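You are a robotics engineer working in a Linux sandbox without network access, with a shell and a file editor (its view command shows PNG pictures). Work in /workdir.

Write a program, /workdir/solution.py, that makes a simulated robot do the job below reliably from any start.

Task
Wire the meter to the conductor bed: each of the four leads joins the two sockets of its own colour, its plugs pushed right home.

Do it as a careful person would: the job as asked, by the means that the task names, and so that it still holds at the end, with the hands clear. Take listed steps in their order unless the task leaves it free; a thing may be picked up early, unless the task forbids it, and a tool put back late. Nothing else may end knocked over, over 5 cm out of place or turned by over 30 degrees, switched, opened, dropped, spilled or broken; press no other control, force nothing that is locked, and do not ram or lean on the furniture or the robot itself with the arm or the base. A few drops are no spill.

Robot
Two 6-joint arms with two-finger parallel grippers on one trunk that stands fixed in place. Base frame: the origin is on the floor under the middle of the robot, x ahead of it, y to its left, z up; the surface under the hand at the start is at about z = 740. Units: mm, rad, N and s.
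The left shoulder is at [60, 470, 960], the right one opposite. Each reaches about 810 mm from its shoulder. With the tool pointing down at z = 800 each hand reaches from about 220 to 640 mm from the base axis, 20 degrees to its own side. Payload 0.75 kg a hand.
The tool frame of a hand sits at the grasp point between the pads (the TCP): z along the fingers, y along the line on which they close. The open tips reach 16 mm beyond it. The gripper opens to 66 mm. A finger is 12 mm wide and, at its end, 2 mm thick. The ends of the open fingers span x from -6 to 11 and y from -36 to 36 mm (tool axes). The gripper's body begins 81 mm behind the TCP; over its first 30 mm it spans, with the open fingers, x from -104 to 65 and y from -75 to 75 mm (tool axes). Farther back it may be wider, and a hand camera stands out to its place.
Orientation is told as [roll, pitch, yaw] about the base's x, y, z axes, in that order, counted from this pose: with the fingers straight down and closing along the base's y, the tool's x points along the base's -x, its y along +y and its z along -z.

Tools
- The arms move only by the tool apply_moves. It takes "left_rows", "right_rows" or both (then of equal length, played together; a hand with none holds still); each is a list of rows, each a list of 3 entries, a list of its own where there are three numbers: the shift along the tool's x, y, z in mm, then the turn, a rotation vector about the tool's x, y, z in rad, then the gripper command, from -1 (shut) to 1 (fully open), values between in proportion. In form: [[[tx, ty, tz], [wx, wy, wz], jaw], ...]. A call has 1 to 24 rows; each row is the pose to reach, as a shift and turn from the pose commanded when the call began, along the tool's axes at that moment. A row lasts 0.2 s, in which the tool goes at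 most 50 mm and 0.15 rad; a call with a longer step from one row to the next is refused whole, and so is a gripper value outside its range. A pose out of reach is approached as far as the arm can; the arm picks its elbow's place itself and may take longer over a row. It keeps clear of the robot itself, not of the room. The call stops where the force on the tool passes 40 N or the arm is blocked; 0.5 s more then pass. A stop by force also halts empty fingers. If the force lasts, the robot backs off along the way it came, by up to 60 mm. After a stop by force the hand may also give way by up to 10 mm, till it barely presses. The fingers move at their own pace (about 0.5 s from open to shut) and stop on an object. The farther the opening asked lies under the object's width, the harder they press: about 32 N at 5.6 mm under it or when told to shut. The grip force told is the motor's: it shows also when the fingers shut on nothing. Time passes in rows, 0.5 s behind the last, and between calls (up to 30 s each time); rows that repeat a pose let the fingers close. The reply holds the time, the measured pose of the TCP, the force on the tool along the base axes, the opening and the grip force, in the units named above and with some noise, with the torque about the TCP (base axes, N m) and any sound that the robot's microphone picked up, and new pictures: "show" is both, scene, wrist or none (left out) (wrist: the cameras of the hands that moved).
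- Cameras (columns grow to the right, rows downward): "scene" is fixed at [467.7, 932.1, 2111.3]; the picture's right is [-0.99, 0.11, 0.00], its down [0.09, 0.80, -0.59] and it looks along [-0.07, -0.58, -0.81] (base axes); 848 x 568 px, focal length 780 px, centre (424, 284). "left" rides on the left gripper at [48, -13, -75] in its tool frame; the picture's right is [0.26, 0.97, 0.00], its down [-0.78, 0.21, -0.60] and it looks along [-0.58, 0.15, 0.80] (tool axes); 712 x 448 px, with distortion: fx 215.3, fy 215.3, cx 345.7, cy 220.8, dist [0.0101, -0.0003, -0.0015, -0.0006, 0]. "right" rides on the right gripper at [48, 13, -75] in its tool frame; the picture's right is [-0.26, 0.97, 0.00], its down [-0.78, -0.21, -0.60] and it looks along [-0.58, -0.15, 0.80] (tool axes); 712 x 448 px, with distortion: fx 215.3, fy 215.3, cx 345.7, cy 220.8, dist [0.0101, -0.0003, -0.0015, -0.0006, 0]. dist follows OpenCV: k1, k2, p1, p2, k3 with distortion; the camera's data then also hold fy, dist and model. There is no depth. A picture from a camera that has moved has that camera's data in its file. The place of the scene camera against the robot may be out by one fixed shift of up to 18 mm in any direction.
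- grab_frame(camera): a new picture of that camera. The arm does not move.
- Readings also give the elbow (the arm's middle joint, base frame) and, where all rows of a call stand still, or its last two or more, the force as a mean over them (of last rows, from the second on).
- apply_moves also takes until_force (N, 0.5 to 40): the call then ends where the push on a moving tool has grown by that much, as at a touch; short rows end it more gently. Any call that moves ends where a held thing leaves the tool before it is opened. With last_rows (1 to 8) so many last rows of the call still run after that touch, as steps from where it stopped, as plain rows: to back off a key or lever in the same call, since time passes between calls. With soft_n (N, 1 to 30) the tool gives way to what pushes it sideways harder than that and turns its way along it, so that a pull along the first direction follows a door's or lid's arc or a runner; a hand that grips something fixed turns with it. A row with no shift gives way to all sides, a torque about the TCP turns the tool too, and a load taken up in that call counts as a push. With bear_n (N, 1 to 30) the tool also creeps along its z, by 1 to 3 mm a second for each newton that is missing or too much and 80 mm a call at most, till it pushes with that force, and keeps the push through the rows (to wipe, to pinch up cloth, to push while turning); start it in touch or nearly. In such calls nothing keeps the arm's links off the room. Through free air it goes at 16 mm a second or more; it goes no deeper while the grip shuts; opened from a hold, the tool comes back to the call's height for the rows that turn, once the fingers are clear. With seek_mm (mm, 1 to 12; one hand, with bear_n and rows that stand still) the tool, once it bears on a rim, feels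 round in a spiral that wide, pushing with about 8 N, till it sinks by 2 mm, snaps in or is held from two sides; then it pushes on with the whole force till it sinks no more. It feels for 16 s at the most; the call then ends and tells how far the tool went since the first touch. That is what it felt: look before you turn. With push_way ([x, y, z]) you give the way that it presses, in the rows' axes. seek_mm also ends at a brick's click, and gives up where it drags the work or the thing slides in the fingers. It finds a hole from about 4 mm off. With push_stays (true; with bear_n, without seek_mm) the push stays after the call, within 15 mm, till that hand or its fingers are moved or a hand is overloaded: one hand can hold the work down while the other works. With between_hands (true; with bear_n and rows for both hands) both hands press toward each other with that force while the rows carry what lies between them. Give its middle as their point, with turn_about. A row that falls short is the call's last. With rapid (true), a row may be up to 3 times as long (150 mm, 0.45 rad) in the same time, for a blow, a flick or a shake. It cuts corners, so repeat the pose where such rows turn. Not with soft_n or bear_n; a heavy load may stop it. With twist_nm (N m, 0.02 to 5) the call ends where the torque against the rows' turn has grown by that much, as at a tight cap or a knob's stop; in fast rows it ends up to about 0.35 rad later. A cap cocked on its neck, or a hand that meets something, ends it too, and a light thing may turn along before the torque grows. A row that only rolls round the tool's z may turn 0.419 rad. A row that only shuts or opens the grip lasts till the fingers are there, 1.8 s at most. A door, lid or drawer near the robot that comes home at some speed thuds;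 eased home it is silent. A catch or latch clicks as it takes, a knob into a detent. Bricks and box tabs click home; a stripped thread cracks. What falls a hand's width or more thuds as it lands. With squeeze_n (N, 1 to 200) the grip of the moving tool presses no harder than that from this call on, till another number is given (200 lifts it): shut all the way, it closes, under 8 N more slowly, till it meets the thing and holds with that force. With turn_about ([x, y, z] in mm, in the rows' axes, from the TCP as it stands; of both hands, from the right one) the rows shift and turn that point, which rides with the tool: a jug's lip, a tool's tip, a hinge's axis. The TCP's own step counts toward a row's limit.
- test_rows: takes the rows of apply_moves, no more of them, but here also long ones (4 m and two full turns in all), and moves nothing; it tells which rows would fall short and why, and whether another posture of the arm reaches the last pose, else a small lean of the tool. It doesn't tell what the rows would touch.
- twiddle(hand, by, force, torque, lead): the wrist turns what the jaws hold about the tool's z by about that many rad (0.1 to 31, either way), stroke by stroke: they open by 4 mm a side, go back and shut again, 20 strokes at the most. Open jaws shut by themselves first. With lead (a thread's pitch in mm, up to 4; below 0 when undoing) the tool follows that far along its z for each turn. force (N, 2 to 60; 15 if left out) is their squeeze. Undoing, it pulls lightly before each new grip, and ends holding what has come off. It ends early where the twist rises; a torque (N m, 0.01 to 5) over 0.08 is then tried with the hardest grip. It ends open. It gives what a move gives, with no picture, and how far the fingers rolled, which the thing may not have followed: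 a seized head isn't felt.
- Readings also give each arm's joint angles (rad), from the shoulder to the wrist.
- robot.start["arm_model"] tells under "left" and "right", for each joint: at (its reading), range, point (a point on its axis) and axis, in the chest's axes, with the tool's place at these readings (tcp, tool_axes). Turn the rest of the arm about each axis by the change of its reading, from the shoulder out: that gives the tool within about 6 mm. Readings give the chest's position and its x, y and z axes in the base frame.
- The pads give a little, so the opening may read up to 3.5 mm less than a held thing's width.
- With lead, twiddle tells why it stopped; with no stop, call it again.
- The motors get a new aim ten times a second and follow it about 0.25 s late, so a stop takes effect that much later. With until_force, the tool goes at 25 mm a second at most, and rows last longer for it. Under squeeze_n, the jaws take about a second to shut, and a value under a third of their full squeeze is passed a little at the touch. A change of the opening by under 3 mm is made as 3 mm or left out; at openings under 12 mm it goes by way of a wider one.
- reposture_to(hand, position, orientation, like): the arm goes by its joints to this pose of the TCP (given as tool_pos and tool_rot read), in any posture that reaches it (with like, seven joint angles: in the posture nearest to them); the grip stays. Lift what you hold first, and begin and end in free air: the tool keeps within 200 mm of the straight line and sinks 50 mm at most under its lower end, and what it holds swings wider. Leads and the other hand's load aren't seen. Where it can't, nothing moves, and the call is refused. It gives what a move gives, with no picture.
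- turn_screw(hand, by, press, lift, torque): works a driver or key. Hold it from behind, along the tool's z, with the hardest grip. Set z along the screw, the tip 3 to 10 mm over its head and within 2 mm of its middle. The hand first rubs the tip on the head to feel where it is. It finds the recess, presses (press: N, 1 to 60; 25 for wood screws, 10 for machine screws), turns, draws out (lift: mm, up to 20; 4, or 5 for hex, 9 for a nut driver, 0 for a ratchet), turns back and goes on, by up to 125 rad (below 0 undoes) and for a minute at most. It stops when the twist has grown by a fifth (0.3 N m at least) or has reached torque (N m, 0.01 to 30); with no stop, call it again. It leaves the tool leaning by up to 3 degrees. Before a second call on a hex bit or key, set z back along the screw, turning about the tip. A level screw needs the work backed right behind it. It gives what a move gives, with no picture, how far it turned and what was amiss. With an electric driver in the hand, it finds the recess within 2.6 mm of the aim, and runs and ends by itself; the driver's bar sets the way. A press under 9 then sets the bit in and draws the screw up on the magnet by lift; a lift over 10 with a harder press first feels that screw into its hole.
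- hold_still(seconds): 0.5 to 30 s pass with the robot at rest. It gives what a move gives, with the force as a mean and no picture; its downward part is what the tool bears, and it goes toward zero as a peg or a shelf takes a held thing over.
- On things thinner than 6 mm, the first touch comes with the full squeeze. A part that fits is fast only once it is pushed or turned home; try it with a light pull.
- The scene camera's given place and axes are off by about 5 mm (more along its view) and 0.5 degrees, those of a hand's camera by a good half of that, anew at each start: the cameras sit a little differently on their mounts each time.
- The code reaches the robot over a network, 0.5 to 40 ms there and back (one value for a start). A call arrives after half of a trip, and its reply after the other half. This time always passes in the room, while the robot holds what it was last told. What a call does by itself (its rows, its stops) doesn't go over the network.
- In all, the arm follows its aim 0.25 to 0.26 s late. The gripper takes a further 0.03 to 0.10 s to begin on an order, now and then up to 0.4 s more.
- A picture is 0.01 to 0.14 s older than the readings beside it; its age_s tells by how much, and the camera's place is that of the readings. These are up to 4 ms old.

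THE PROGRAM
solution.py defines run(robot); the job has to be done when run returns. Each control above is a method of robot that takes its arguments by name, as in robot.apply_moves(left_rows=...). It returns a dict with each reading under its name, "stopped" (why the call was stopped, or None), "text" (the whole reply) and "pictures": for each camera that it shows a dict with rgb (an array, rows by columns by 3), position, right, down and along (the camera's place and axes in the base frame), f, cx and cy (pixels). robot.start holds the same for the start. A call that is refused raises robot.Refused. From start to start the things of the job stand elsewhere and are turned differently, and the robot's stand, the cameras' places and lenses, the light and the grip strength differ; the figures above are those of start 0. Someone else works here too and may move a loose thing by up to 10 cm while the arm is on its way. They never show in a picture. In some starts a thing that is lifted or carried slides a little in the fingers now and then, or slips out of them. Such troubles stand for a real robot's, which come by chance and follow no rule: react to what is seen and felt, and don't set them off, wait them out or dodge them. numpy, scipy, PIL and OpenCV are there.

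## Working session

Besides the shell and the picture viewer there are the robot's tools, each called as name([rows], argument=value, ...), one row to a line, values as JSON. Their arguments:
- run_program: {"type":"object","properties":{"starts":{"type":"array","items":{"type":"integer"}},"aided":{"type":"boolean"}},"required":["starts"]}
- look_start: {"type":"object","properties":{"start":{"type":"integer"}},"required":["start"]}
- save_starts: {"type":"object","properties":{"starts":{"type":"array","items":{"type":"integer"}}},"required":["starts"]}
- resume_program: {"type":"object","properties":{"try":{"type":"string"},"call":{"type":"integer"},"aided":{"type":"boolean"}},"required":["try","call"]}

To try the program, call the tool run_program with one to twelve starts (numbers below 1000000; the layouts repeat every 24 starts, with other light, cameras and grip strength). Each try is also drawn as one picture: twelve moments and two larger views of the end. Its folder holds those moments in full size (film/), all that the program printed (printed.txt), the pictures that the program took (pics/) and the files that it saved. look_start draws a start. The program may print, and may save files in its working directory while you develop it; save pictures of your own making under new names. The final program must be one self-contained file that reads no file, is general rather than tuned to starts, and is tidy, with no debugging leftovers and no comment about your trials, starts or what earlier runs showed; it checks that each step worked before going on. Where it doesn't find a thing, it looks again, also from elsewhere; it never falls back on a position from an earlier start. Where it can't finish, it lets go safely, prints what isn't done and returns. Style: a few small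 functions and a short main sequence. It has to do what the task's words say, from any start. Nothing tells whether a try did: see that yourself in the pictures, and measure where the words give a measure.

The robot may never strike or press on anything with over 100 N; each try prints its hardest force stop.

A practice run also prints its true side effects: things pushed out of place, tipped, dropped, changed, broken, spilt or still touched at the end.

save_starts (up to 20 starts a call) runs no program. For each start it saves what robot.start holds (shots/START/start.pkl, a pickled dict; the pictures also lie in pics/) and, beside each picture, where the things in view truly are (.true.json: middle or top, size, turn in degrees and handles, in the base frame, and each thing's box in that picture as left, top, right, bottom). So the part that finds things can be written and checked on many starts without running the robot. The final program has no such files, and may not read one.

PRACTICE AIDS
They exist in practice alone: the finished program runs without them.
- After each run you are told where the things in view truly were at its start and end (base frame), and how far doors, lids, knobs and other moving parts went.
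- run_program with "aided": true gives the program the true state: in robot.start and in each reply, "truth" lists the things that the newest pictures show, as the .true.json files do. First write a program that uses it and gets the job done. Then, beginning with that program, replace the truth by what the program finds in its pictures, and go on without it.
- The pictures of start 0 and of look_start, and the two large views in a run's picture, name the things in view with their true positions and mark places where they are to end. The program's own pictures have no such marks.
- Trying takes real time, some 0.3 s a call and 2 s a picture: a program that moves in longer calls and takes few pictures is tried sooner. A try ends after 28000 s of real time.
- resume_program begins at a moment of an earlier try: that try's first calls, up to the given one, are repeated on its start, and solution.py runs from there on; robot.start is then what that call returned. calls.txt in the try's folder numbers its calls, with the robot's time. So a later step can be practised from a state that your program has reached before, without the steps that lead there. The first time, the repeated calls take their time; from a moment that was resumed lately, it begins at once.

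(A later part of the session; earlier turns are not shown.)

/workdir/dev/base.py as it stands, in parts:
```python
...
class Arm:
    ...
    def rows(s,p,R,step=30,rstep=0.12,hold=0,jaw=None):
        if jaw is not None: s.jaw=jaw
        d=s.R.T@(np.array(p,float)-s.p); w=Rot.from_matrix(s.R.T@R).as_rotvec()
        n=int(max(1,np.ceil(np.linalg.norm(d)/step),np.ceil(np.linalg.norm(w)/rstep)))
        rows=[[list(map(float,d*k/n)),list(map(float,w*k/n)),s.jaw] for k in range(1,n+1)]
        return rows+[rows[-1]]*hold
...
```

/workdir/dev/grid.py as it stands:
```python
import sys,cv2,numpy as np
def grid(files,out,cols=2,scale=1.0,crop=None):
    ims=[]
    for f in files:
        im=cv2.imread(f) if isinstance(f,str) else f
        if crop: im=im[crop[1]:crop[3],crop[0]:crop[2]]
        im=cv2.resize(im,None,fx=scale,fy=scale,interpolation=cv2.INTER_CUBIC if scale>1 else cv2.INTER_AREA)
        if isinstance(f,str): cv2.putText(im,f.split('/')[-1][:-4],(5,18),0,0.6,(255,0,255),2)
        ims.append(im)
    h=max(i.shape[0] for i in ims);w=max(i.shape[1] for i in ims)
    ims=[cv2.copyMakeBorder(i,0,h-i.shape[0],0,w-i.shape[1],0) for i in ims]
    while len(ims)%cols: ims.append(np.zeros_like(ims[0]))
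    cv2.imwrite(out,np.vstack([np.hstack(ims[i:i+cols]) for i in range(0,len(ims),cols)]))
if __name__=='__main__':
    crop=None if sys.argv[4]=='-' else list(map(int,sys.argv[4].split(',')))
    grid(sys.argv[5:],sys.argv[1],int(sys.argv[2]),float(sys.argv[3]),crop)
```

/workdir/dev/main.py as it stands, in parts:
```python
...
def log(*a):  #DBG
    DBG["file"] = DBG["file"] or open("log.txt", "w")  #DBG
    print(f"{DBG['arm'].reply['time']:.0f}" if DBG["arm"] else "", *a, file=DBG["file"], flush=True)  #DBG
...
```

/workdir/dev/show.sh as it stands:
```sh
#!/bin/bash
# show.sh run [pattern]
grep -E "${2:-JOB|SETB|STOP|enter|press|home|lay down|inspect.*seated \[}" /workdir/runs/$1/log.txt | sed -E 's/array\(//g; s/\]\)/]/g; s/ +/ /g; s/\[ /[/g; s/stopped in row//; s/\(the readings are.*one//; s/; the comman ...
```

View /workdir/runs/020_start7/film.png

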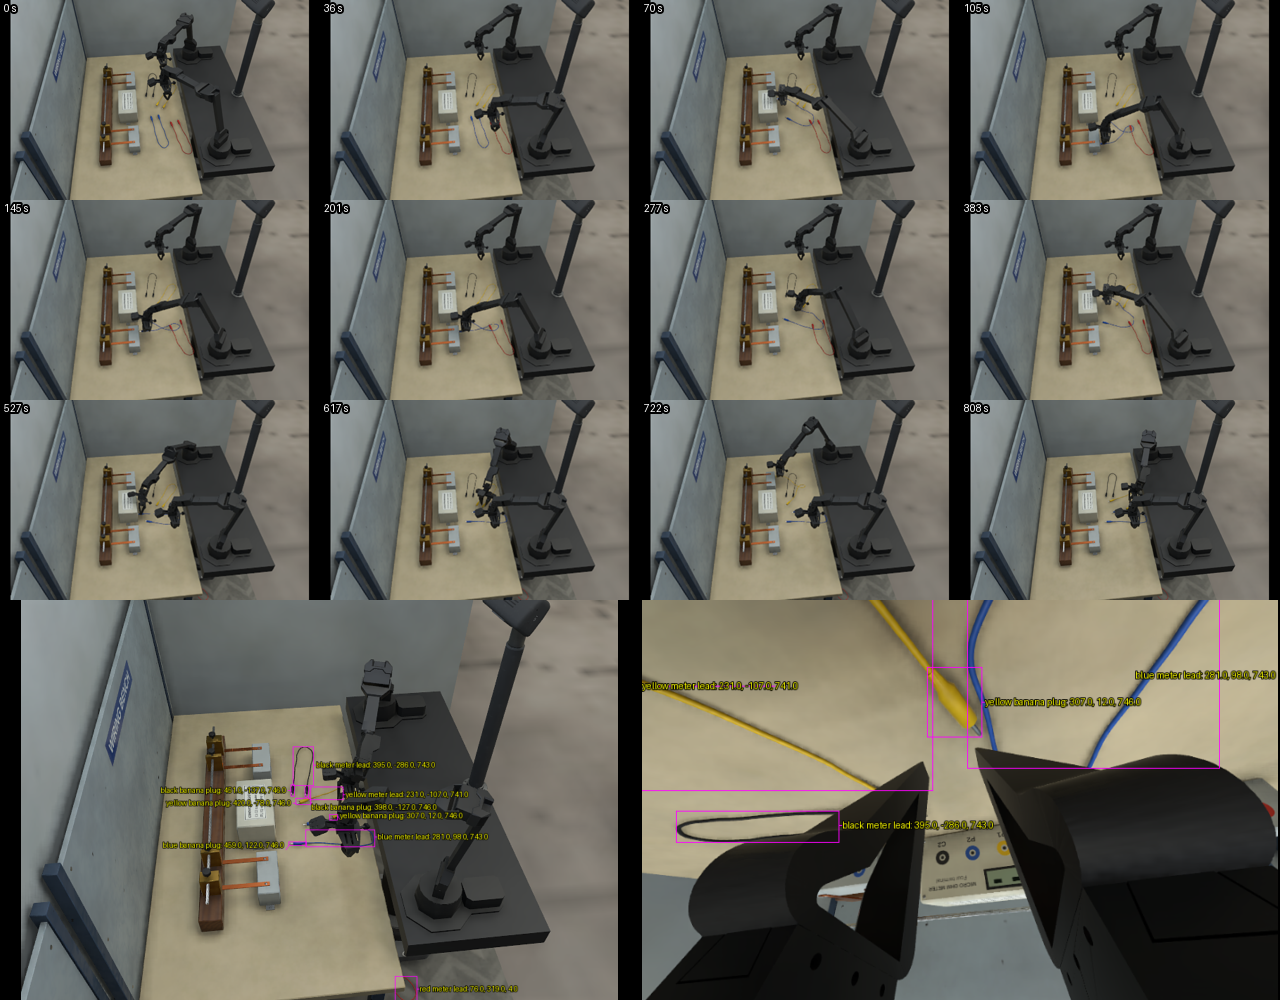

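```bash
cd /workdir && ls runs/020_start7/film; python3 dev/grid.py view/a.png 3 0.9 150,100,700,500 $(ls runs/020_start7/film/*.png | sed -n '2,10p'); dev/show.sh 020_start7 "JOB|enter|P |SETB|held \[|lay" 190 | sed -n 1,75p | grep -v "sight 45"
```

```text
00_0s.png
01_36s.png
02_70s.png
03_105s.png
04_145s.png
05_201s.png
06_277s.png
07_383s.png
08_527s.png
09_617s.png
10_722s.png
11_808s.png
55 held [14.31 -0.16 -0.69 -0.15 0.01 1. 0.88] 11.5
55 JOB left blue black [520.24 -79.63 788.36] skew [-0. -0.01 -0.02]
62 sight 20 0 held [14.27 -0.21 -0.96 -0.13 0.01 1. 0.87] ring [521.06 -76.89 787.24] [-0. 0. 0.] [1. 0.72 -0.08] tip-ring [-20.87 -0.19 0.79] [-0. 0. -0.01] ([478.0, -75.0, 784.0], 93, 96.0
69 enter [0. 0.] [0.21 -0.58 -0.11] [1.78 0.08 -0.16] [3.09 -0.05 -1.48] [11.49 1.79 1.01] [-26.7, 13.3, 1.1] ([510.0, -74.0, 783.0], 88, 83.0)
74 P D 21 0 [11.26 1.45 0.87] [-18.0, 4.2, 1.0] None ([512.0, -75.0, 782.0], 90, 88.0)
76 P D 23 0 [14.69 1.48 1.93] [-23.8, 10.3, -0.2] None ([515.0, -75.0, 782.0], 89, 87.0)
77 STOP  4 (left hand): the force on the tool passed its limit at 40 N  [504.6 -70. 798.9]
77 P D 25 0 [16.45 0.81 1.73] [11.0, -12.5, 1.1] snap ([517.0, -75.0, 782.0], 89, 87.0)
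83 JOB left blue red [521.39 325.11 784.08] skew [-0. -0.02 -0.03]
90 sight 20 0 held [15.34 0.16 -0.12 -0.15 0.02 0.96 0.87] ring [521.13 326.55 784.84] [-0. 0. 0.] [1. 0.86 0.02] tip-ring [-23.07 -0.97 -2.03] [-0. 0.02 -0.01] ([478.0, 329.0, 781.0], 94, -
98 enter [0. 0.] [1.26 0.37 -0.79] [2.01 0.5 -1.33] [4.56 1.15 -0.89] [11.32 0.62 1.94] [-11.7, -0.2, -0.2] ([512.0, 330.0, 782.0], 90, -90.0)
99 P B 21 3 [12.85 0.83 1.73] [-21.7, 2.7, 3.2] None ([513.0, 330.0, 782.0], 90, -91.0)
101 P B 23 5 [16.73 1.1 1.74] [-22.4, 3.0, -0.4] snap ([517.0, 330.0, 782.0], 90, -93.0)
109 JOB left blue red [521.12 326.48 784.79] skew [0. 0.01 -0.04]
113 sight 20 0 held [15.17 -0.03 -1.41 -0.11 0.02 1. 0.88] ring [521.4 325.88 784.12] [0. -0. 0.] [0.97 0.76 -0. ] tip-ring [-19.04 -0.21 1.2 ] [-0. 0.02 0.02] ([482.0, 329.0, 783.0], 94, -1
121 enter [0. 0.] [-0.78 0.9 -0.71] [1.63 1.42 -0.23] [4.58 1.16 0.1 ] [9.84 1. 2.28] [-15.6, 1.0, 0.0] ([511.0, 330.0, 783.0], 88, -81.0)
122 P C 21 0 [11.97 0.95 2.22] [-27.2, 4.3, 1.3] None ([512.0, 330.0, 783.0], 88, -79.0)
124 P C 23 2 [12.51 0.88 1.99] [-31.3, 4.2, 4.4] None ([513.0, 330.0, 783.0], 88, -78.0)
125 P C 25 4 [16.59 0.81 1.84] [-26.1, 2.7, 2.2] snap ([517.0, 330.0, 782.0], 89, -82.0)
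134 JOB left blue yellow [521.45 225.56 784.62] skew [0. 0.01 -0.03]
138 sight 20 0 held [14.85 -0.15 -1.91 -0.08 0.02 1. 0.88] ring [520.25 226.31 784.94] [-0. -0. 0.] [1. 0.71 -0.05] tip-ring [-19.74 0.72 -0.28] [-0. 0.02 0.01] ([481.0, 230.0, 782.0], 93, 1
145 enter [0. 0.] [1.45 -0.77 0.59] [2.32 0.26 0.22] [2.61 0.61 0.08] [-17.5, 3.5, -0.9] ([502.0, 229.0, 782.0], 92, 170.0)
152 enter [0. -2.5] [-0.02 -0.25 -3.34] [2.5 1.09 -2.17] [5.25 1.15 -1.07] [10.69 1.52 1.1 ] [-13.6, 0.9, -0.1] ([510.0, 230.0, 782.0], 90, 83.0)
157 P D 21 0 [12.28 1.43 2.04] [-21.1, 2.8, 0.4] None ([512.0, 230.0, 782.0], 91, 121.0)
159 P D 23 0 [13.68 1.29 2.44] [-28.0, 4.6, -0.2] None ([513.0, 230.0, 782.0], 90, 100.0)
160 P D 25 0 [17.73 1.59 3.85] [-20.1, -1.1, -0.1] snap ([517.0, 230.0, 782.0], 89, 51.0)
168 JOB left blue yellow [520.25 226.35 784.91] skew [-0. -0.01 -0.04]
172 sight 20 0 held [14.16 0.32 -3.4 -0.05 0.02 1. 0.88] ring [520.07 225.94 785.05] [-0. 0. -0.] [1. 0.71 -0.04] tip-ring [-20.91 1.53 -1.41] [-0. 0.02 -0.01] ([479.0, 231.0, 781.0], 92, 17
178 enter [0. 0.] [0.17 -0.44 0.89] [1.97 0.66 0.59] [2.35 0.93 0.35] [-17.4, 3.0, 1.9] ([502.0, 229.0, 782.0], 92, 157.0)
184 enter [-0.5 -2. ] [-0.08 -0.25 -4.05] [1.28 -0.08 -3.52] [1.45 0.1 -3.49] [-19.9, 5.7, 2.5] ([501.0, 228.0, 779.0], 92, 166.0)
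192 enter [-1.5 -1. ] [1.08 -0.89 -1.1 ] [3.59 1.08 -0.87] [5.85 1.17 -0.74] [11.36 1.86 1.43] [-17.2, 3.9, -0.1] ([511.0, 230.0, 782.0], 89, 64.0)
193 P A 21 0 [13.02 1.66 1.47] [-23.1, 4.7, 0.7] None ([513.0, 230.0, 782.0], 89, 61.0)
195 P A 23 0 [13.72 1.56 1.77] [-27.5, 6.0, 2.0] None ([513.0, 230.0, 782.0], 89, 60.0)
196 P A 25 0 [17.09 1.85 2.64] [-22.0, 2.4, -1.2] snap ([516.0, 230.0, 783.0], 88, 46.0)
205 JOB left blue red [520.91 69.24 784.86] skew [-0. -0.01 -0.03]
210 sight 20 0 held [13.73 -0.11 -2.92 -0.05 0.02 0.96 0.88] ring [520.87 70.54 784.58] [0. -0. -0.] [1. 0.7 -0.03] tip-ring [-21.81 1.19 1.24] [-0. 0.02 -0.01] ([480.0, 76.0, 783.0], 92, 16
218 enter [0. 0.] [0.41 -1.28 -0.19] [3.11 0.67 -0.49] [8.96 1.45 0.28] [10.49 1.49 0.45] [-24.1, 8.6, -0.8] ([511.0, 75.0, 781.0], 92, 133.0)
219 P B 21 3 [12.43 1.26 0.45] [-19.6, 0.5, 6.2] None ([513.0, 75.0, 781.0], 92, 128.0)
221 P B 23 5 [16.29 1.57 0.68] [-23.3, 3.7, 4.3] snap ([517.0, 75.0, 781.0], 92, 126.0)
230 JOB left blue red [520.88 70.55 784.59] skew [0. -0. -0.04]
234 sight 20 0 held [13.5 -0.31 -3. -0.06 0.02 0.96 0.88] ring [521.95 70.38 784.45] [-0. -0. 0.] [1. 0.68 -0.01] tip-ring [-21.45 1.27 0.83] [-0. 0.02 -0.01] ([481.0, 76.0, 783.0], 92, 161.
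241 enter [0. 0.] [1.68 0.13 -0.75] [3.48 0.2 -0.75] [8.29 1.21 0.31] [10.36 1.21 0.68] [-17.8, 2.2, 1.7] ([512.0, 75.0, 781.0], 92, 133.0)
243 P C 21 0 [15.11 1.72 1.94] [-21.6, 6.6, 0.0] snap ([517.0, 75.0, 782.0], 89, 69.0)
252 JOB left blue yellow [521.5 19.96 785.31] skew [0. 0.01 -0.03]
254 SETBACK the plug has shifted in the fingers
281 held [15.95 0.21 -0.26 -0. -0.01 1. 0.84] 11.5
281 JOB left blue yellow [521.5 19.96 785.31] skew [0. 0.01 -0.03]
286 sight 20 0 held [15.96 -0.13 0.24 -0.01 -0. 1. 0.84] ring [520.72 20.87 785.62] [-0. 0. 0.] [1. 0.72 -0.05] tip-ring [-21.16 0.1 0.58] [0. -0. -0.] ([480.0, 25.0, 783.0], 90, 88.0)
294 enter [0. 0.] [0.25 -1.17 0.03] [4.35 0.28 -0.56] [6.49 0.79 -0.5 ] [11.15 1.03 -0.16] [-21.6, 7.5, -0.2] ([511.0, 25.0, 782.0], 90, 89.0)
295 P A 21 0 [16.32 0.88 -0.09] [-14.0, -1.7, -3.0] snap ([516.0, 25.0, 782.0], 90, 89.0)
304 JOB left blue blue [521.57 -29.56 787.97] skew [0. 0. -0.04]
308 sight 20 0 held [16.57 -0.07 0.43 -0.06 0.02 0.96 0.83] ring [520.86 -27.92 787.35] [-0. -0. -0.] [1. 0.79 -0.02] tip-ring [-21.23 -0.5 1.21] [0. 0.02 -0. ] ([478.0, -25.0, 785.0], 90, 9
315 enter [0. 0.] [0.03 0.05 -0.68] [2.53 0.96 -0.29] [2.79 1.24 -0.8 ] [-21.0, 11.0, 0.5] ([502.0, -25.0, 783.0], 90, 88.0)
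321 enter [-0.5 2. ] [0.8 -0.91 2.79] [2.06 -0.82 3.43] [2.21 -0.56 3.33] [-28.9, 18.4, 4.2] ([501.0, -26.0, 788.0], 89, 87.0)
329 enter [-0.5 -2.5] [1.29 -1.2 0.46] [2.79 0.29 -0.61] [3.84 0.99 -1.1 ] [9.64 2.03 -0.2 ] [-10.8, -4.3, -1.7] ([508.0, -24.0, 783.0], 87, 80.0)
331 P B 21 3 [11.65 1.67 -0.33] [-14.8, -1.5, 2.5] None ([510.0, -24.0, 783.0], 87, 80.0)
332 P B 23 5 [11.65 1.58 -0.35] [-25.4, 9.2, 4.6] None ([510.0, -24.0, 783.0], 87, 80.0)
334 P B 25 7 [13.15 1.49 -1.01] [-31.8, 17.4, 6.2] None ([511.0, -25.0, 783.0], 88, 83.0)
335 P B 27 9 [18.54 1.25 -1.08] [-17.3, 1.8, 4.7] snap ([517.0, -25.0, 782.0], 89, 87.0)
343 JOB left blue blue [520.87 -27.9 787.39] skew [0. -0.01 -0.04]
346 sight 20 0 held [15.35 0.06 -0.05 -0.1 0.01 1. 0.85] ring [520.49 -27.82 786.7 ] [-0. -0. -0.] [1. 0.79 -0.04] tip-ring [-20.56 -0.48 0.69] [-0. 0.01 -0.01] ([479.0, -25.0, 784.0], 92, 9
352 enter [0. 0.] [1.52 -0.37 0.53] [1.9 -0.23 0.55] [2.08 -0.16 0.49] [-24.1, 13.3, 3.8] ([501.0, -26.0, 784.0], 92, 95.0)
359 enter [0. -2.5] [-0.09 -0.36 -0.76] [2.13 1. -0.67] [2.85 0.87 -0.9 ] [-12.5, 0.0, 0.3] ([502.0, -25.0, 782.0], 92, 96.0)
367 enter [-1. -2.5] [0.25 -2.06 -0.17] [3.84 -0.15 -1.76] [7.43 0.51 -1.58] [12.19 1.44 0.02] [-27.3, 12.9, -0.1] ([511.0, -25.0, 782.0], 89, 86.0)
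```

View /workdir/view/a.png

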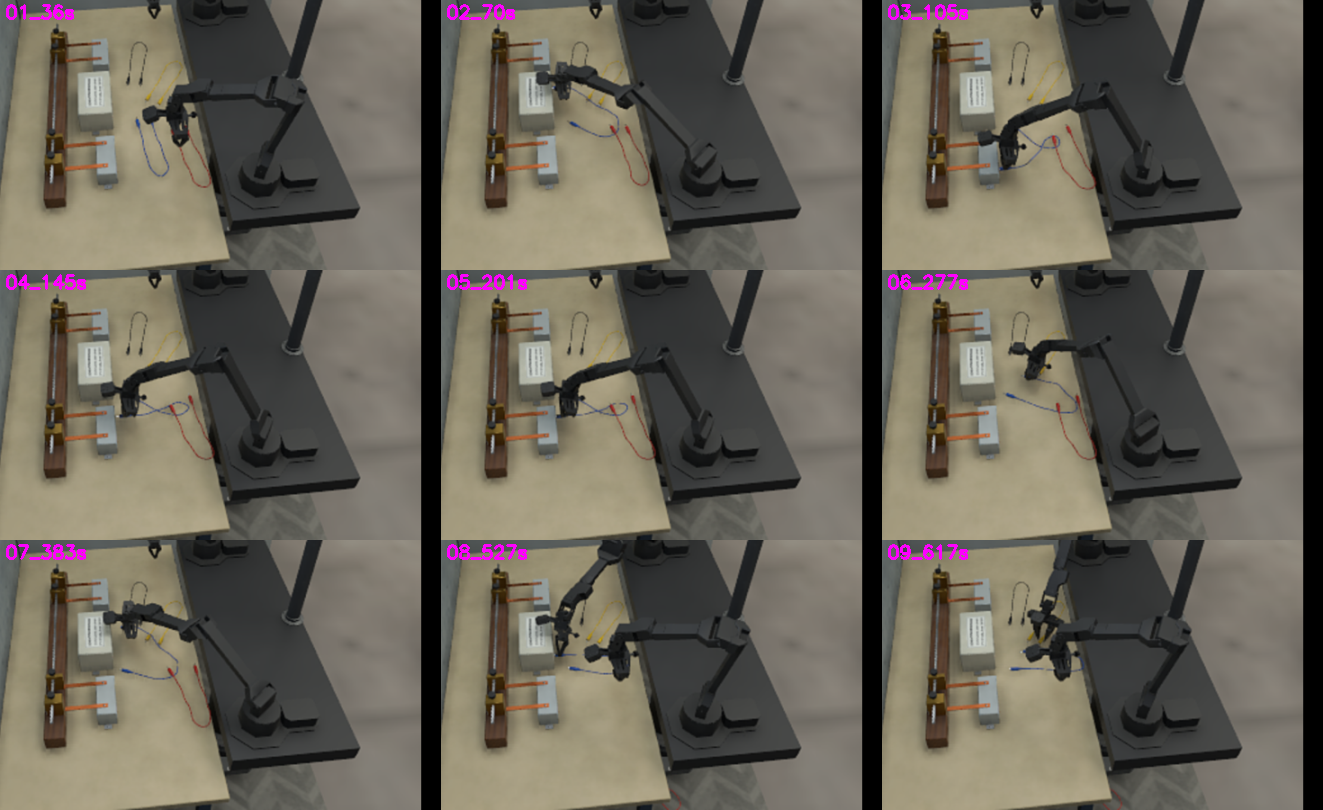

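```bash
cd /workdir && cat > dev/t20.py <<'E'
import re,sys,numpy as np
np.set_printoptions(precision=2,suppress=True,linewidth=200)
for f in sys.argv[1:]:
    side=None;rows={'left':[],'right':[]};hops=[];n=0
    for l in open(f'runs/{f}/log.txt'):
        if 'JOB' in l: side=l.split()[2];n=0
        if ' enter ' in l:
            n+=1
            v=[np.array(x.split(),float) for x in re.findall(r'\[([-\d. e]+)\]',l)]
            if len(v)>=5 and v[-1][0]>6: rows[side].append(np.r_[v[1],v[2],v[3],v[-1]]);hops.append(n)
    print(f,'hops',hops)
    for s,r in rows.items():
        if r: r=np.array(r);print(' ',s,len(r),'mean',r.mean(0),'\n        sd',r.std(0))
E
python3 dev/t20.py 020_start1 020_start7; dev/show.sh 020_start1 "JOB|enter|P |SETB|STOP" 190 | tail -62;  dev/show.sh 020_start7 "JOB|enter|P |SETB|STOP" 190 | sed -n '/^4[6-9]/,/^600/p' | head -40
```

```text
020_start1 hops [2, 1, 1, 2, 1, 1, 3, 2, 2, 4, 1, 1, 1, 1, 3, 4, 1, 1, 1, 1]
  left 11 mean [ 0.75  0.22 -1.2   2.13  0.22 -1.3   5.8   0.15 -1.33 10.74  0.14 -0.7 ] 
        sd [0.61 0.81 1.58 0.61 0.48 1.33 2.95 0.46 0.82 2.06 0.42 0.41]
  right 9 mean [-0.7   0.62  0.05  0.83  0.33 -0.58  6.33 -0.73  0.1   9.17 -0.59  0.81] 
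        sd [1.08 0.65 0.82 1.65 0.53 0.57 2.19 0.47 0.68 1.32 0.45 0.9 ]
020_start7 hops [1, 1, 1, 2, 3, 1, 1, 1, 3, 3, 1, 1, 1, 1, 1, 1, 1, 2, 1, 4]
  left 10 mean [ 0.56 -0.6  -0.67  2.91  0.55 -0.89  5.83  0.95 -0.67 10.85  1.4   0.85] 
        sd [0.71 0.85 0.99 0.88 0.48 0.63 1.84 0.41 0.66 0.75 0.42 0.82]
  right 10 mean [ 0.74  0.4  -0.27  2.51 -0.06 -0.56  5.84 -0.25 -0.74  9.99 -0.53 -0.25] 
        sd [0.5  0.48 0.93 0.84 0.55 0.45 0.79 0.43 0.57 1.38 0.44 0.6 ]
381 P B 25 7 [13.66 0.38 -1.33] [-29.7, 5.5, 8.4] None ([463.0, 280.0, 781.0], 92, -99.0)
382 P B 27 9 [17.59 0.47 -1. ] [-25.2, 3.1, 8.4] snap ([467.0, 280.0, 781.0], 92, -101.0)
391 JOB left blue red [473.71 134.85 781.09] skew [-0. 0.03 0.18]
403 enter [0. 0.] [1.19 0.21 0.67] [1.46 0.02 0.46] [2.36 -0.47 -0.54] [6.51 -0.37 -0.21] [-15.9, 4.2, -2.5] ([456.0, 125.0, 783.0], 88, -11.0)
405 P C 21 0 [10.9 -0.67 -0.14] [-20.4, 3.7, -0.4] None ([460.0, 125.0, 783.0], 88, -4.0)
406 P C 23 2 [13.02 -0.8 0.03] [-26.5, 6.8, 2.8] None ([462.0, 125.0, 783.0], 88, -2.0)
408 P C 25 4 [13.76 -0.97 -0.64] [-29.2, 6.8, 5.1] None ([463.0, 125.0, 783.0], 88, -10.0)
409 P C 27 6 [17.92 -0.72 -0.97] [-29.5, 7.2, 4.2] snap ([467.0, 125.0, 782.0], 89, -26.0)
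450 JOB right yellow blue [474.68 32.4 781.24] skew [0. 0.06 -0.09]
464 enter [0. 0.] [0.9 0.57 0.94] [2.36 0.19 -0. ] [6.19 -0.63 -0.77] [8.88 -0.61 -0.93] [-22.7, -12.2, -1.4] ([458.0, 25.0, 784.0], 86, -61.0)
469 P D 21 0 [13.12 -0.86 0.55] [-24.2, -12.1, 0.3] None ([462.0, 25.0, 782.0], 91, -95.0)
470 P D 23 0 [18.4 -0.79 1.88] [-15.0, 2.3, 2.2] snap ([467.0, 25.0, 782.0], 89, -85.0)
478 JOB right yellow black [475.27 -16.67 781.78] skew [0. 0.07 -0.07]
489 enter [0. 0.] [-0.47 1.06 0.24] [2.37 0.12 -1.13] [8.61 -0.7 -0.19] [11.17 -0.31 -0.09] [-25.9, -15.2, -0.6] ([462.0, -26.0, 782.0], 91, -113.0)
491 P A 21 0 [13.98 -0.51 0.44] [-25.3, -11.1, -1.3] None ([465.0, -25.0, 782.0], 89, -66.0)
492 P A 23 0 [15.95 0.16 0.67] [-26.9, -10.7, 1.0] snap ([467.0, -25.0, 782.0], 89, -57.0)
499 JOB right yellow black [472.85 -27.48 786.61] skew [0. 0.06 -0.07]
511 enter [0. 0.] [-0.97 0.83 0.46] [-0.06 0.33 -0.98] [8.1 -1.16 0.09] [9.48 -0.79 0.26] [-23.2, -11.3, -0.3] ([461.0, -26.0, 782.0], 89, -67.0)
512 P B 21 3 [10.87 -0.43 0.12] [-23.6, -8.0, 1.2] None ([463.0, -25.0, 782.0], 89, -66.0)
514 P B 23 5 [15.21 -0.27 -0.07] [-17.1, 2.1, 3.9] snap ([467.0, -25.0, 782.0], 89, -70.0)
521 JOB right yellow black [471.43 -284.1 784.78] skew [0. 0.07 -0.07]
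533 enter [0. 0.] [-0.07 -0.62 -0.06] [0.07 -0.99 -0.45] [0.55 -0.41 -0.95] [-15.9, -4.9, -1.2] ([453.0, -281.0, 782.0], 93, 107.0)
539 enter [0.5 2. ] [-0.45 0.53 0.54] [-0.04 0.46 0.08] [0.43 0.32 -0.62] [-16.2, -3.2, -0.1] ([452.0, -280.0, 782.0], 93, 106.0)
547 enter [0. 3.] [-0.95 -0.27 1.44] [-0.33 0.07 0.61] [0.88 -0.01 -0.62] [8.11 0.08 2.29] [-14.1, -2.7, -0.4] ([460.0, -280.0, 783.0], 87, 73.0)
548 P C 21 0 [9.64 0.27 2.21] [-24.7, -5.9, 2.8] None ([461.0, -280.0, 783.0], 87, 74.0)
550 P C 23 2 [11.15 0.57 1.84] [-26.8, -6.6, 3.6] None ([462.0, -280.0, 783.0], 88, 78.0)
551 P C 25 4 [15.52 0.38 1.73] [-21.5, -2.3, 0.5] snap ([467.0, -280.0, 782.0], 89, 82.0)
560 JOB right yellow black [471.97 -283.34 784.79] skew [0. 0.04 -0.08]
570 enter [0. 0.] [0.54 -0.15 -0.15] [1.9 -0.46 -0.18] [2.34 -0.36 -0.85] [-17.7, -4.9, 0.0] ([453.0, -281.0, 782.0], 93, 106.0)
576 enter [0. 2.5] [-0.12 -0.9 1.49] [0.76 -0.7 1.52] [0.93 -0.66 1.23] [-16.3, -2.6, 3.6] ([451.0, -281.0, 784.0], 92, 104.0)
582 enter [0. -3.] [0.33 0.38 -3.6 ] [1. 0.21 -3.27] [1.18 0.25 -3.21] [-18.7, -3.9, 4.0] ([451.0, -280.0, 779.0], 93, 105.0)
590 enter [2. 0.5] [0. 0.43 -0.75] [2.27 -0.06 -0.62] [5.38 -0.01 -0.73] [10.88 -0.1 1.22] [-15.7, -3.0, -0.1] ([461.0, -280.0, 782.0], 89, 87.0)
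595 P D 21 0 [13.31 0.12 2.42] [-23.6, -5.2, 2.0] None ([463.0, -280.0, 782.0], 89, 84.0)
596 P D 23 0 [15.29 0.21 2.74] [-24.7, -5.2, -0.2] None ([465.0, -280.0, 783.0], 88, 79.0)
598 P D 25 0 [17.41 0.22 3.19] [-28.5, -5.5, 1.2] snap ([467.0, -280.0, 783.0], 88, 73.0)
606 JOB right yellow blue [473.51 -182.44 785.63] skew [-0. 0.02 -0.07]
618 enter [0. 0.] [-0.22 0.54 -0.5 ] [1.26 0.52 -0.43] [6.77 -0.54 0.8 ] [8.5 -0.33 1.33] [-22.8, -7.1, 1.0] ([463.0, -180.0, 782.0], 89, -44.0)
620 P A 21 0 [10.46 -0.27 1.73] [-26.0, -6.9, -0.4] None ([464.0, -180.0, 783.0], 88, -38.0)
622 P A 23 0 [12.93 -0.1 1.86] [-22.4, -2.0, 2.1] snap ([467.0, -180.0, 783.0], 88, -40.0)
630 JOB right yellow blue [475.95 -183.96 784.47] skew [0. 0.07 -0.08]
641 enter [0. 0.] [-0.6 -0.18 -1.29] [0.49 -0.04 -1.29] [6.08 -0.9 1.03] [6.89 -0.84 1.27] [-21.7, -5.3, -0.2] ([461.0, -180.0, 783.0], 88, -17.0)
643 P B 21 3 [7.29 -0.65 0.97] [-24.7, -5.3, 1.8] None ([462.0, -180.0, 783.0], 88, -19.0)
644 P B 23 5 [7.89 -0.6 0.86] [-24.4, -4.6, 3.4] None ([462.0, -180.0, 783.0], 88, -23.0)
646 P B 25 7 [12.69 -1.09 0.49] [-22.1, -1.2, 4.6] snap ([467.0, -180.0, 782.0], 89, -45.0)
654 JOB right yellow yellow [474.51 84.33 781.03] skew [0. 0.1 -0.08]
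668 enter [0. 0.] [-0.67 0.56 0.4 ] [2.02 0.12 -0.36] [8.3 -1.44 0.43] [10.22 -1.43 1.35] [-22.0, -8.4, 2.6] ([463.0, 75.0, 782.0], 90, -89.0)
673 STOP  5 (right hand): the force on the tool passed its limit at 40 N  [454.5 66.7 802.4]
673 P D 21 0 [11.23 -0.71 2.7 ] [9.1, 12.9, 2.5] None ([462.0, 76.0, 782.0], 91, -93.0)
678 P D 21 0 [12.35 -0.71 1.86] [-22.6, -10.6, 4.5] None ([463.0, 76.0, 782.0], 90, -90.0)
679 STOP  4 (right hand): the force on the tool passed its limit at 40 N  [459.4 66.2 802.4]
679 P D 24 0 [16.22 -1.16 2.96] [7.7, 11.6, 1.5] snap ([467.0, 75.0, 782.0], 90, -90.0)
686 JOB right yellow yellow [475.75 71.96 786.86] skew [0. 0.08 -0.06]
697 enter [0. 0.] [-3.34 2.05 -0.51] [-2.89 1.75 -1. ] [6.62 -1.19 0.88] [8.4 -1.02 0.62] [-32.9, -20.6, 2.3] ([463.0, 75.0, 783.0], 88, -86.0)
698 STOP  5 (right hand): the force on the tool passed its limit at 40 N  [461. 67.3 803.1]
698 P A 21 0 [12.24 -0.92 1.11] [6.4, 7.9, 2.9] snap ([467.0, 76.0, 782.0], 89, -90.0)
706 JOB right yellow blue [472.78 22.12 787.82] skew [0. 0.11 -0.05]
708 SETBACK the plug has shifted in the fingers
736 JOB right black blue [472.78 22.12 787.82] skew [0. 0.11 -0.05]
752 enter [0. 0.] [-0.98 1.7 0.24] [1.49 1.19 0.93] [2.62 1.58 0.36] [3.94 1.38 0.22] [-16.2, 0.8, 0.9] ([457.0, 24.0, 784.0], 84, -56.0)
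760 enter [-0.5 -1.5] [-1.17 1.59 -0.53] [1.43 1.66 0.58] [2.55 1.43 0.15] [3.74 1.43 0.01] [-15.9, 0.7, 1.7] ([457.0, 24.0, 784.0], 84, -56.0)
768 enter [-0.5 -1.5] [-0.73 0.94 0.41] [1.45 1.27 0.83] [3.01 1.27 0.34] [3.39 1.37 0.1 ] [-24.0, -9.8, 0.5] ([456.0, 24.0, 785.0], 83, -54.0)
776 enter [-0.5 -1.5] [-0.9 0.68 -0.16] [-0.63 1.32 -0.26] [2.3 1.17 0.56] [3.32 1.18 0.32] [-16.4, 0.3, 1.2] ([456.0, 24.0, 784.0], 83, -55.0)
460 P A 21 0 [12.19 -0.75 -0.46] [-24.7, -4.3, -0.1] None ([513.0, -231.0, 782.0], 89, 77.0)
461 P A 23 0 [16.54 -0.64 -0.28] [-21.8, -2.2, -1.4] snap ([517.0, -230.0, 782.0], 90, 82.0)
470 JOB right blue red [521.94 70.43 784.42] skew [0. 0.03 -0.07]
484 enter [0. 0.] [-0.35 0.63 0.25] [2.27 0.18 -0.05] [6.55 -0.37 0.76] [8.49 -0.45 0.68] [-15.2, -0.9, 0.8] ([511.0, 74.0, 782.0], 89, -87.0)
485 STOP  5 (right hand): the force on the tool passed its limit at 40 N  [502.8 65.6 792.6]
485 P C 21 0 [9.73 -0.5 0.38] [5.4, 5.7, 1.7] None ([513.0, 74.0, 783.0], 88, -86.0)
490 P C 21 0 [14.87 -0.6 1.26] [-24.4, -9.8, -1.3] snap ([517.0, 75.0, 782.0], 90, -90.0)
498 JOB right blue red [527.43 69.93 783.32] skew [0. 0.07 -0.02]
509 enter [0. 0.] [0.42 0.6 0.75] [1.45 1.1 -0.46] [6.22 0.49 -1.39] [11.62 -0.35 -0.18] [-21.4, -6.8, 0.9] ([512.0, 75.0, 782.0], 91, -93.0)
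515 P D 21 0 [13.37 -0.08 -0.16] [-5.2, 11.7, 2.0] None ([513.0, 76.0, 782.0], 91, -94.0)
516 STOP  5 (right hand): the force on the tool passed its limit at 40 N  [505. 67.3 792.6]
516 P D 23 0 [13.13 -0.33 -0.34] [2.1, 1.2, 3.3] None ([513.0, 76.0, 782.0], 91, -94.0)
522 P D 21 0 [13.84 0.01 -0.11] [-33.8, -21.1, 4.4] None ([513.0, 75.0, 782.0], 90, -92.0)
522 STOP  2 (right hand): the force on the tool passed its limit at 40 N  [505.6 67.4 792.5]
522 P D 24 0 [13.72 -0.2 -0.49] [0.3, -0.8, 1.8] None ([513.0, 75.0, 782.0], 90, -92.0)
524 P D 27 0 [14.39 0.31 -1.45] [-5.9, 9.3, 3.6] None ([513.0, 76.0, 782.0], 91, -96.0)
532 JOB right blue yellow [520.72 20.85 785.61] skew [0. 0.05 -0.05]
544 enter [0. 0.] [0.79 0.59 0.37] [2.5 -0.13 -0.8 ] [6.16 -0.05 -0.5 ] [10.83 -0.92 0.62] [-24.1, -9.8, -0.8] ([511.0, 25.0, 781.0], 92, -95.0)
545 P A 21 0 [12.58 -0.54 0.48] [-11.1, 6.6, 6.2] None ([513.0, 25.0, 781.0], 92, -96.0)
547 STOP  5 (right hand): the force on the tool passed its limit at 40 N  [505.4 18.8 791.8]
547 P A 23 0 [12.38 -0.8 0.42] [4.4, 3.5, 3.4] None ([513.0, 25.0, 781.0], 92, -96.0)
552 P A 21 0 [17.14 -0.59 0.82] [-27.3, -11.9, 1.1] snap ([517.0, 25.0, 782.0], 91, -92.0)
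559 JOB right blue yellow [524.57 22.62 783.14] skew [0. 0.04 -0.06]
569 enter [0. 0.] [0.65 0.85 0.51] [2.27 -0.3 -0.36] [2.47 -0.28 -0.44] [-14.4, -2.1, -0.7] ([502.0, 25.0, 781.0], 94, -103.0)
576 enter [0. 2.5] [0.05 1.06 5.98] [1.64 0.96 5.9 ] [2. 1.15 5.94] [-29.6, -17.3, 2.7] ([501.0, 27.0, 788.0], 93, -101.0)
582 enter [0. 2.5] [0.88 1.73 5.96] [1.43 2.5 6.1 ] [1.75 2.83 6.07] [-30.0, -19.9, 4.3] ([501.0, 28.0, 789.0], 93, -101.0)
589 enter [0. 2.5] [1.56 1.41 5.88] [1.8 1.85 5.71] [2.07 2.05 5.99] [-15.7, -2.8, 4.0] ([501.0, 27.0, 788.0], 93, -101.0)
592 JOB right blue blue [520.51 -27.78 786.75] skew [0. 0.02 -0.06]
595 SETBACK the plug has shifted in the fingers
622 JOB right yellow blue [520.51 -27.78 786.75] skew [0. 0.02 -0.06]
635 enter [0. 0.] [0.54 0.49 0.06] [3.44 0.29 -0.94] [6.97 0.39 -1. ] [10.18 0.37 -1.16] [-13.7, 1.0, 0.1] ([511.0, -26.0, 782.0], 90, 79.0)
640 P D 21 0 [11.72 0.74 -0.81] [-16.1, 1.5, 1.9] None ([512.0, -26.0, 782.0], 91, 133.0)
641 P D 23 0 [16.37 0.45 -0.43] [-26.0, -9.9, -1.4] snap ([517.0, -26.0, 782.0], 91, 167.0)
650 JOB right yellow black [520.41 -77.17 787.17] skew [0. 0.05 -0.04]
662 enter [0. 0.] [1.6 1.11 -0.57] [3.58 -0.2 -0.93] [6.63 -0.42 -1. ] [9.93 -0.53 -0.47] [-22.5, -8.7, 0.5] ([510.0, -76.0, 781.0], 92, 169.0)
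663 P A 21 0 [11.13 -0.43 -0.77] [-30.5, -11.5, -0.5] None ([511.0, -76.0, 781.0], 92, 170.0)
665 P A 23 0 [12.92 -0.34 -0.5 ] [-31.9, -13.8, 1.4] None ([513.0, -76.0, 781.0], 92, 171.0)
666 P A 25 0 [16.97 -0.32 0.36] [-25.1, -5.0, -1.1] snap ([517.0, -76.0, 782.0], 91, -177.0)
674 JOB right yellow black [522.02 -77.71 782.4 ] skew [0. 0.02 -0.06]
685 enter [0. 0.] [1. -0.71 0.01] [1.6 -0.88 0.11] [5.15 -0.93 -0.53] [10.44 -1.06 -0.02] [-15.5, -1.9, -1.2] ([510.0, -76.0, 782.0], 90, -86.0)
```

```bash
cd /workdir && dev/show.sh 020_start1 "sight|held" 250 | tail -8; ls runs/020_start1/pics | grep png | tail -6; python3 dev/grid.py view/a.png 2 2.5 220,80,500,330 $(ls runs/020_start1/pics/*right.png | tail -4)
```

```text
659 sight 45 0 held [12.31 -0.39 -2.18 -0.07 -0.03 0.96 0.87] ring [475.49 72.99 789.22] [-0. 0.02 0.02] [1. 0.93 0.01] tip-ring [-45.06 9.01 -6.26] [-0. -0.05 0.01] ([407.0, 87.0, 777.0], 94, -103.0)
660 sight 20 0 held [12.75 0.26 -2.53 -0.07 -0.02 1. 0.83] ring [475.77 71.91 786.93] [0. -0. 0.] [0.97 0.77 0.06] tip-ring [-18.95 -0.17 -0.12] [0. -0.02 -0.01] ([434.0, 76.0, 781.0], 94, -103.0)
688 sight 45 0 held [10.64 -0.24 -2.7 -0.11 -0.03 1. 0.85] ring [478.18 71.65 786.63] [-0. 0.01 -0.04] [0.98 0.78 0.07] tip-ring [-48.6 -1.23 2.29] [-0. -0.04 0.03] ([406.0, 75.0, 782.0], 98, -114.0)
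689 sight 20 0 held [11.11 -0.73 -3.24 -0.14 -0.03 0.97 0.81] ring [478.58 71.7 787.6 ] [-0. 0. 0.] [0.95 0.71 0.12] tip-ring [-17.03 -1.85 2.4 ] [-0. -0.04 0.02] ([437.0, 74.0, 783.0], 93, -101.0)
708 sight 45 0 held [10.85 0.11 -2.76 -0.19 -0.02 0.9 0.87] ring [473.85 21.62 791.74] [-0. -0. 0.03] [1. 0.79 0.01] tip-ring [-45.21 0.56 -0.84] [-0. -0.02 0.05] ([406.0, 25.0, 783.0], 94, -111.0)
736 held [17.2 -0.01 -0.85 0.06 -0.02 0.89 0.87] 11.4
743 sight 45 0 held [16.47 -0.32 -0.33 0.05 -0.01 0.85 0.81] ring [475.14 19.59 790.78] [0. -0. 0.] [1. 0.75 -0.03] tip-ring [-47.62 1.75 -1.33] [-0. -0.01 0.02] ([405.0, 26.0, 784.0], 88, -76.0)
745 sight 20 0 held [17.51 -0.22 -2.27 -0.02 0.02 0.81 0.84] ring [477.26 20.72 787.92] [-0. 0. 0.] [0.94 0.69 0. ] tip-ring [-21.1 -0.37 2.44] [-0. 0.01 0.06] ([432.0, 24.0, 785.0], 87, -70.0)
534_right.png
535_right.png
536_right.png
540_right.png
543_right.png
544_right.png
```

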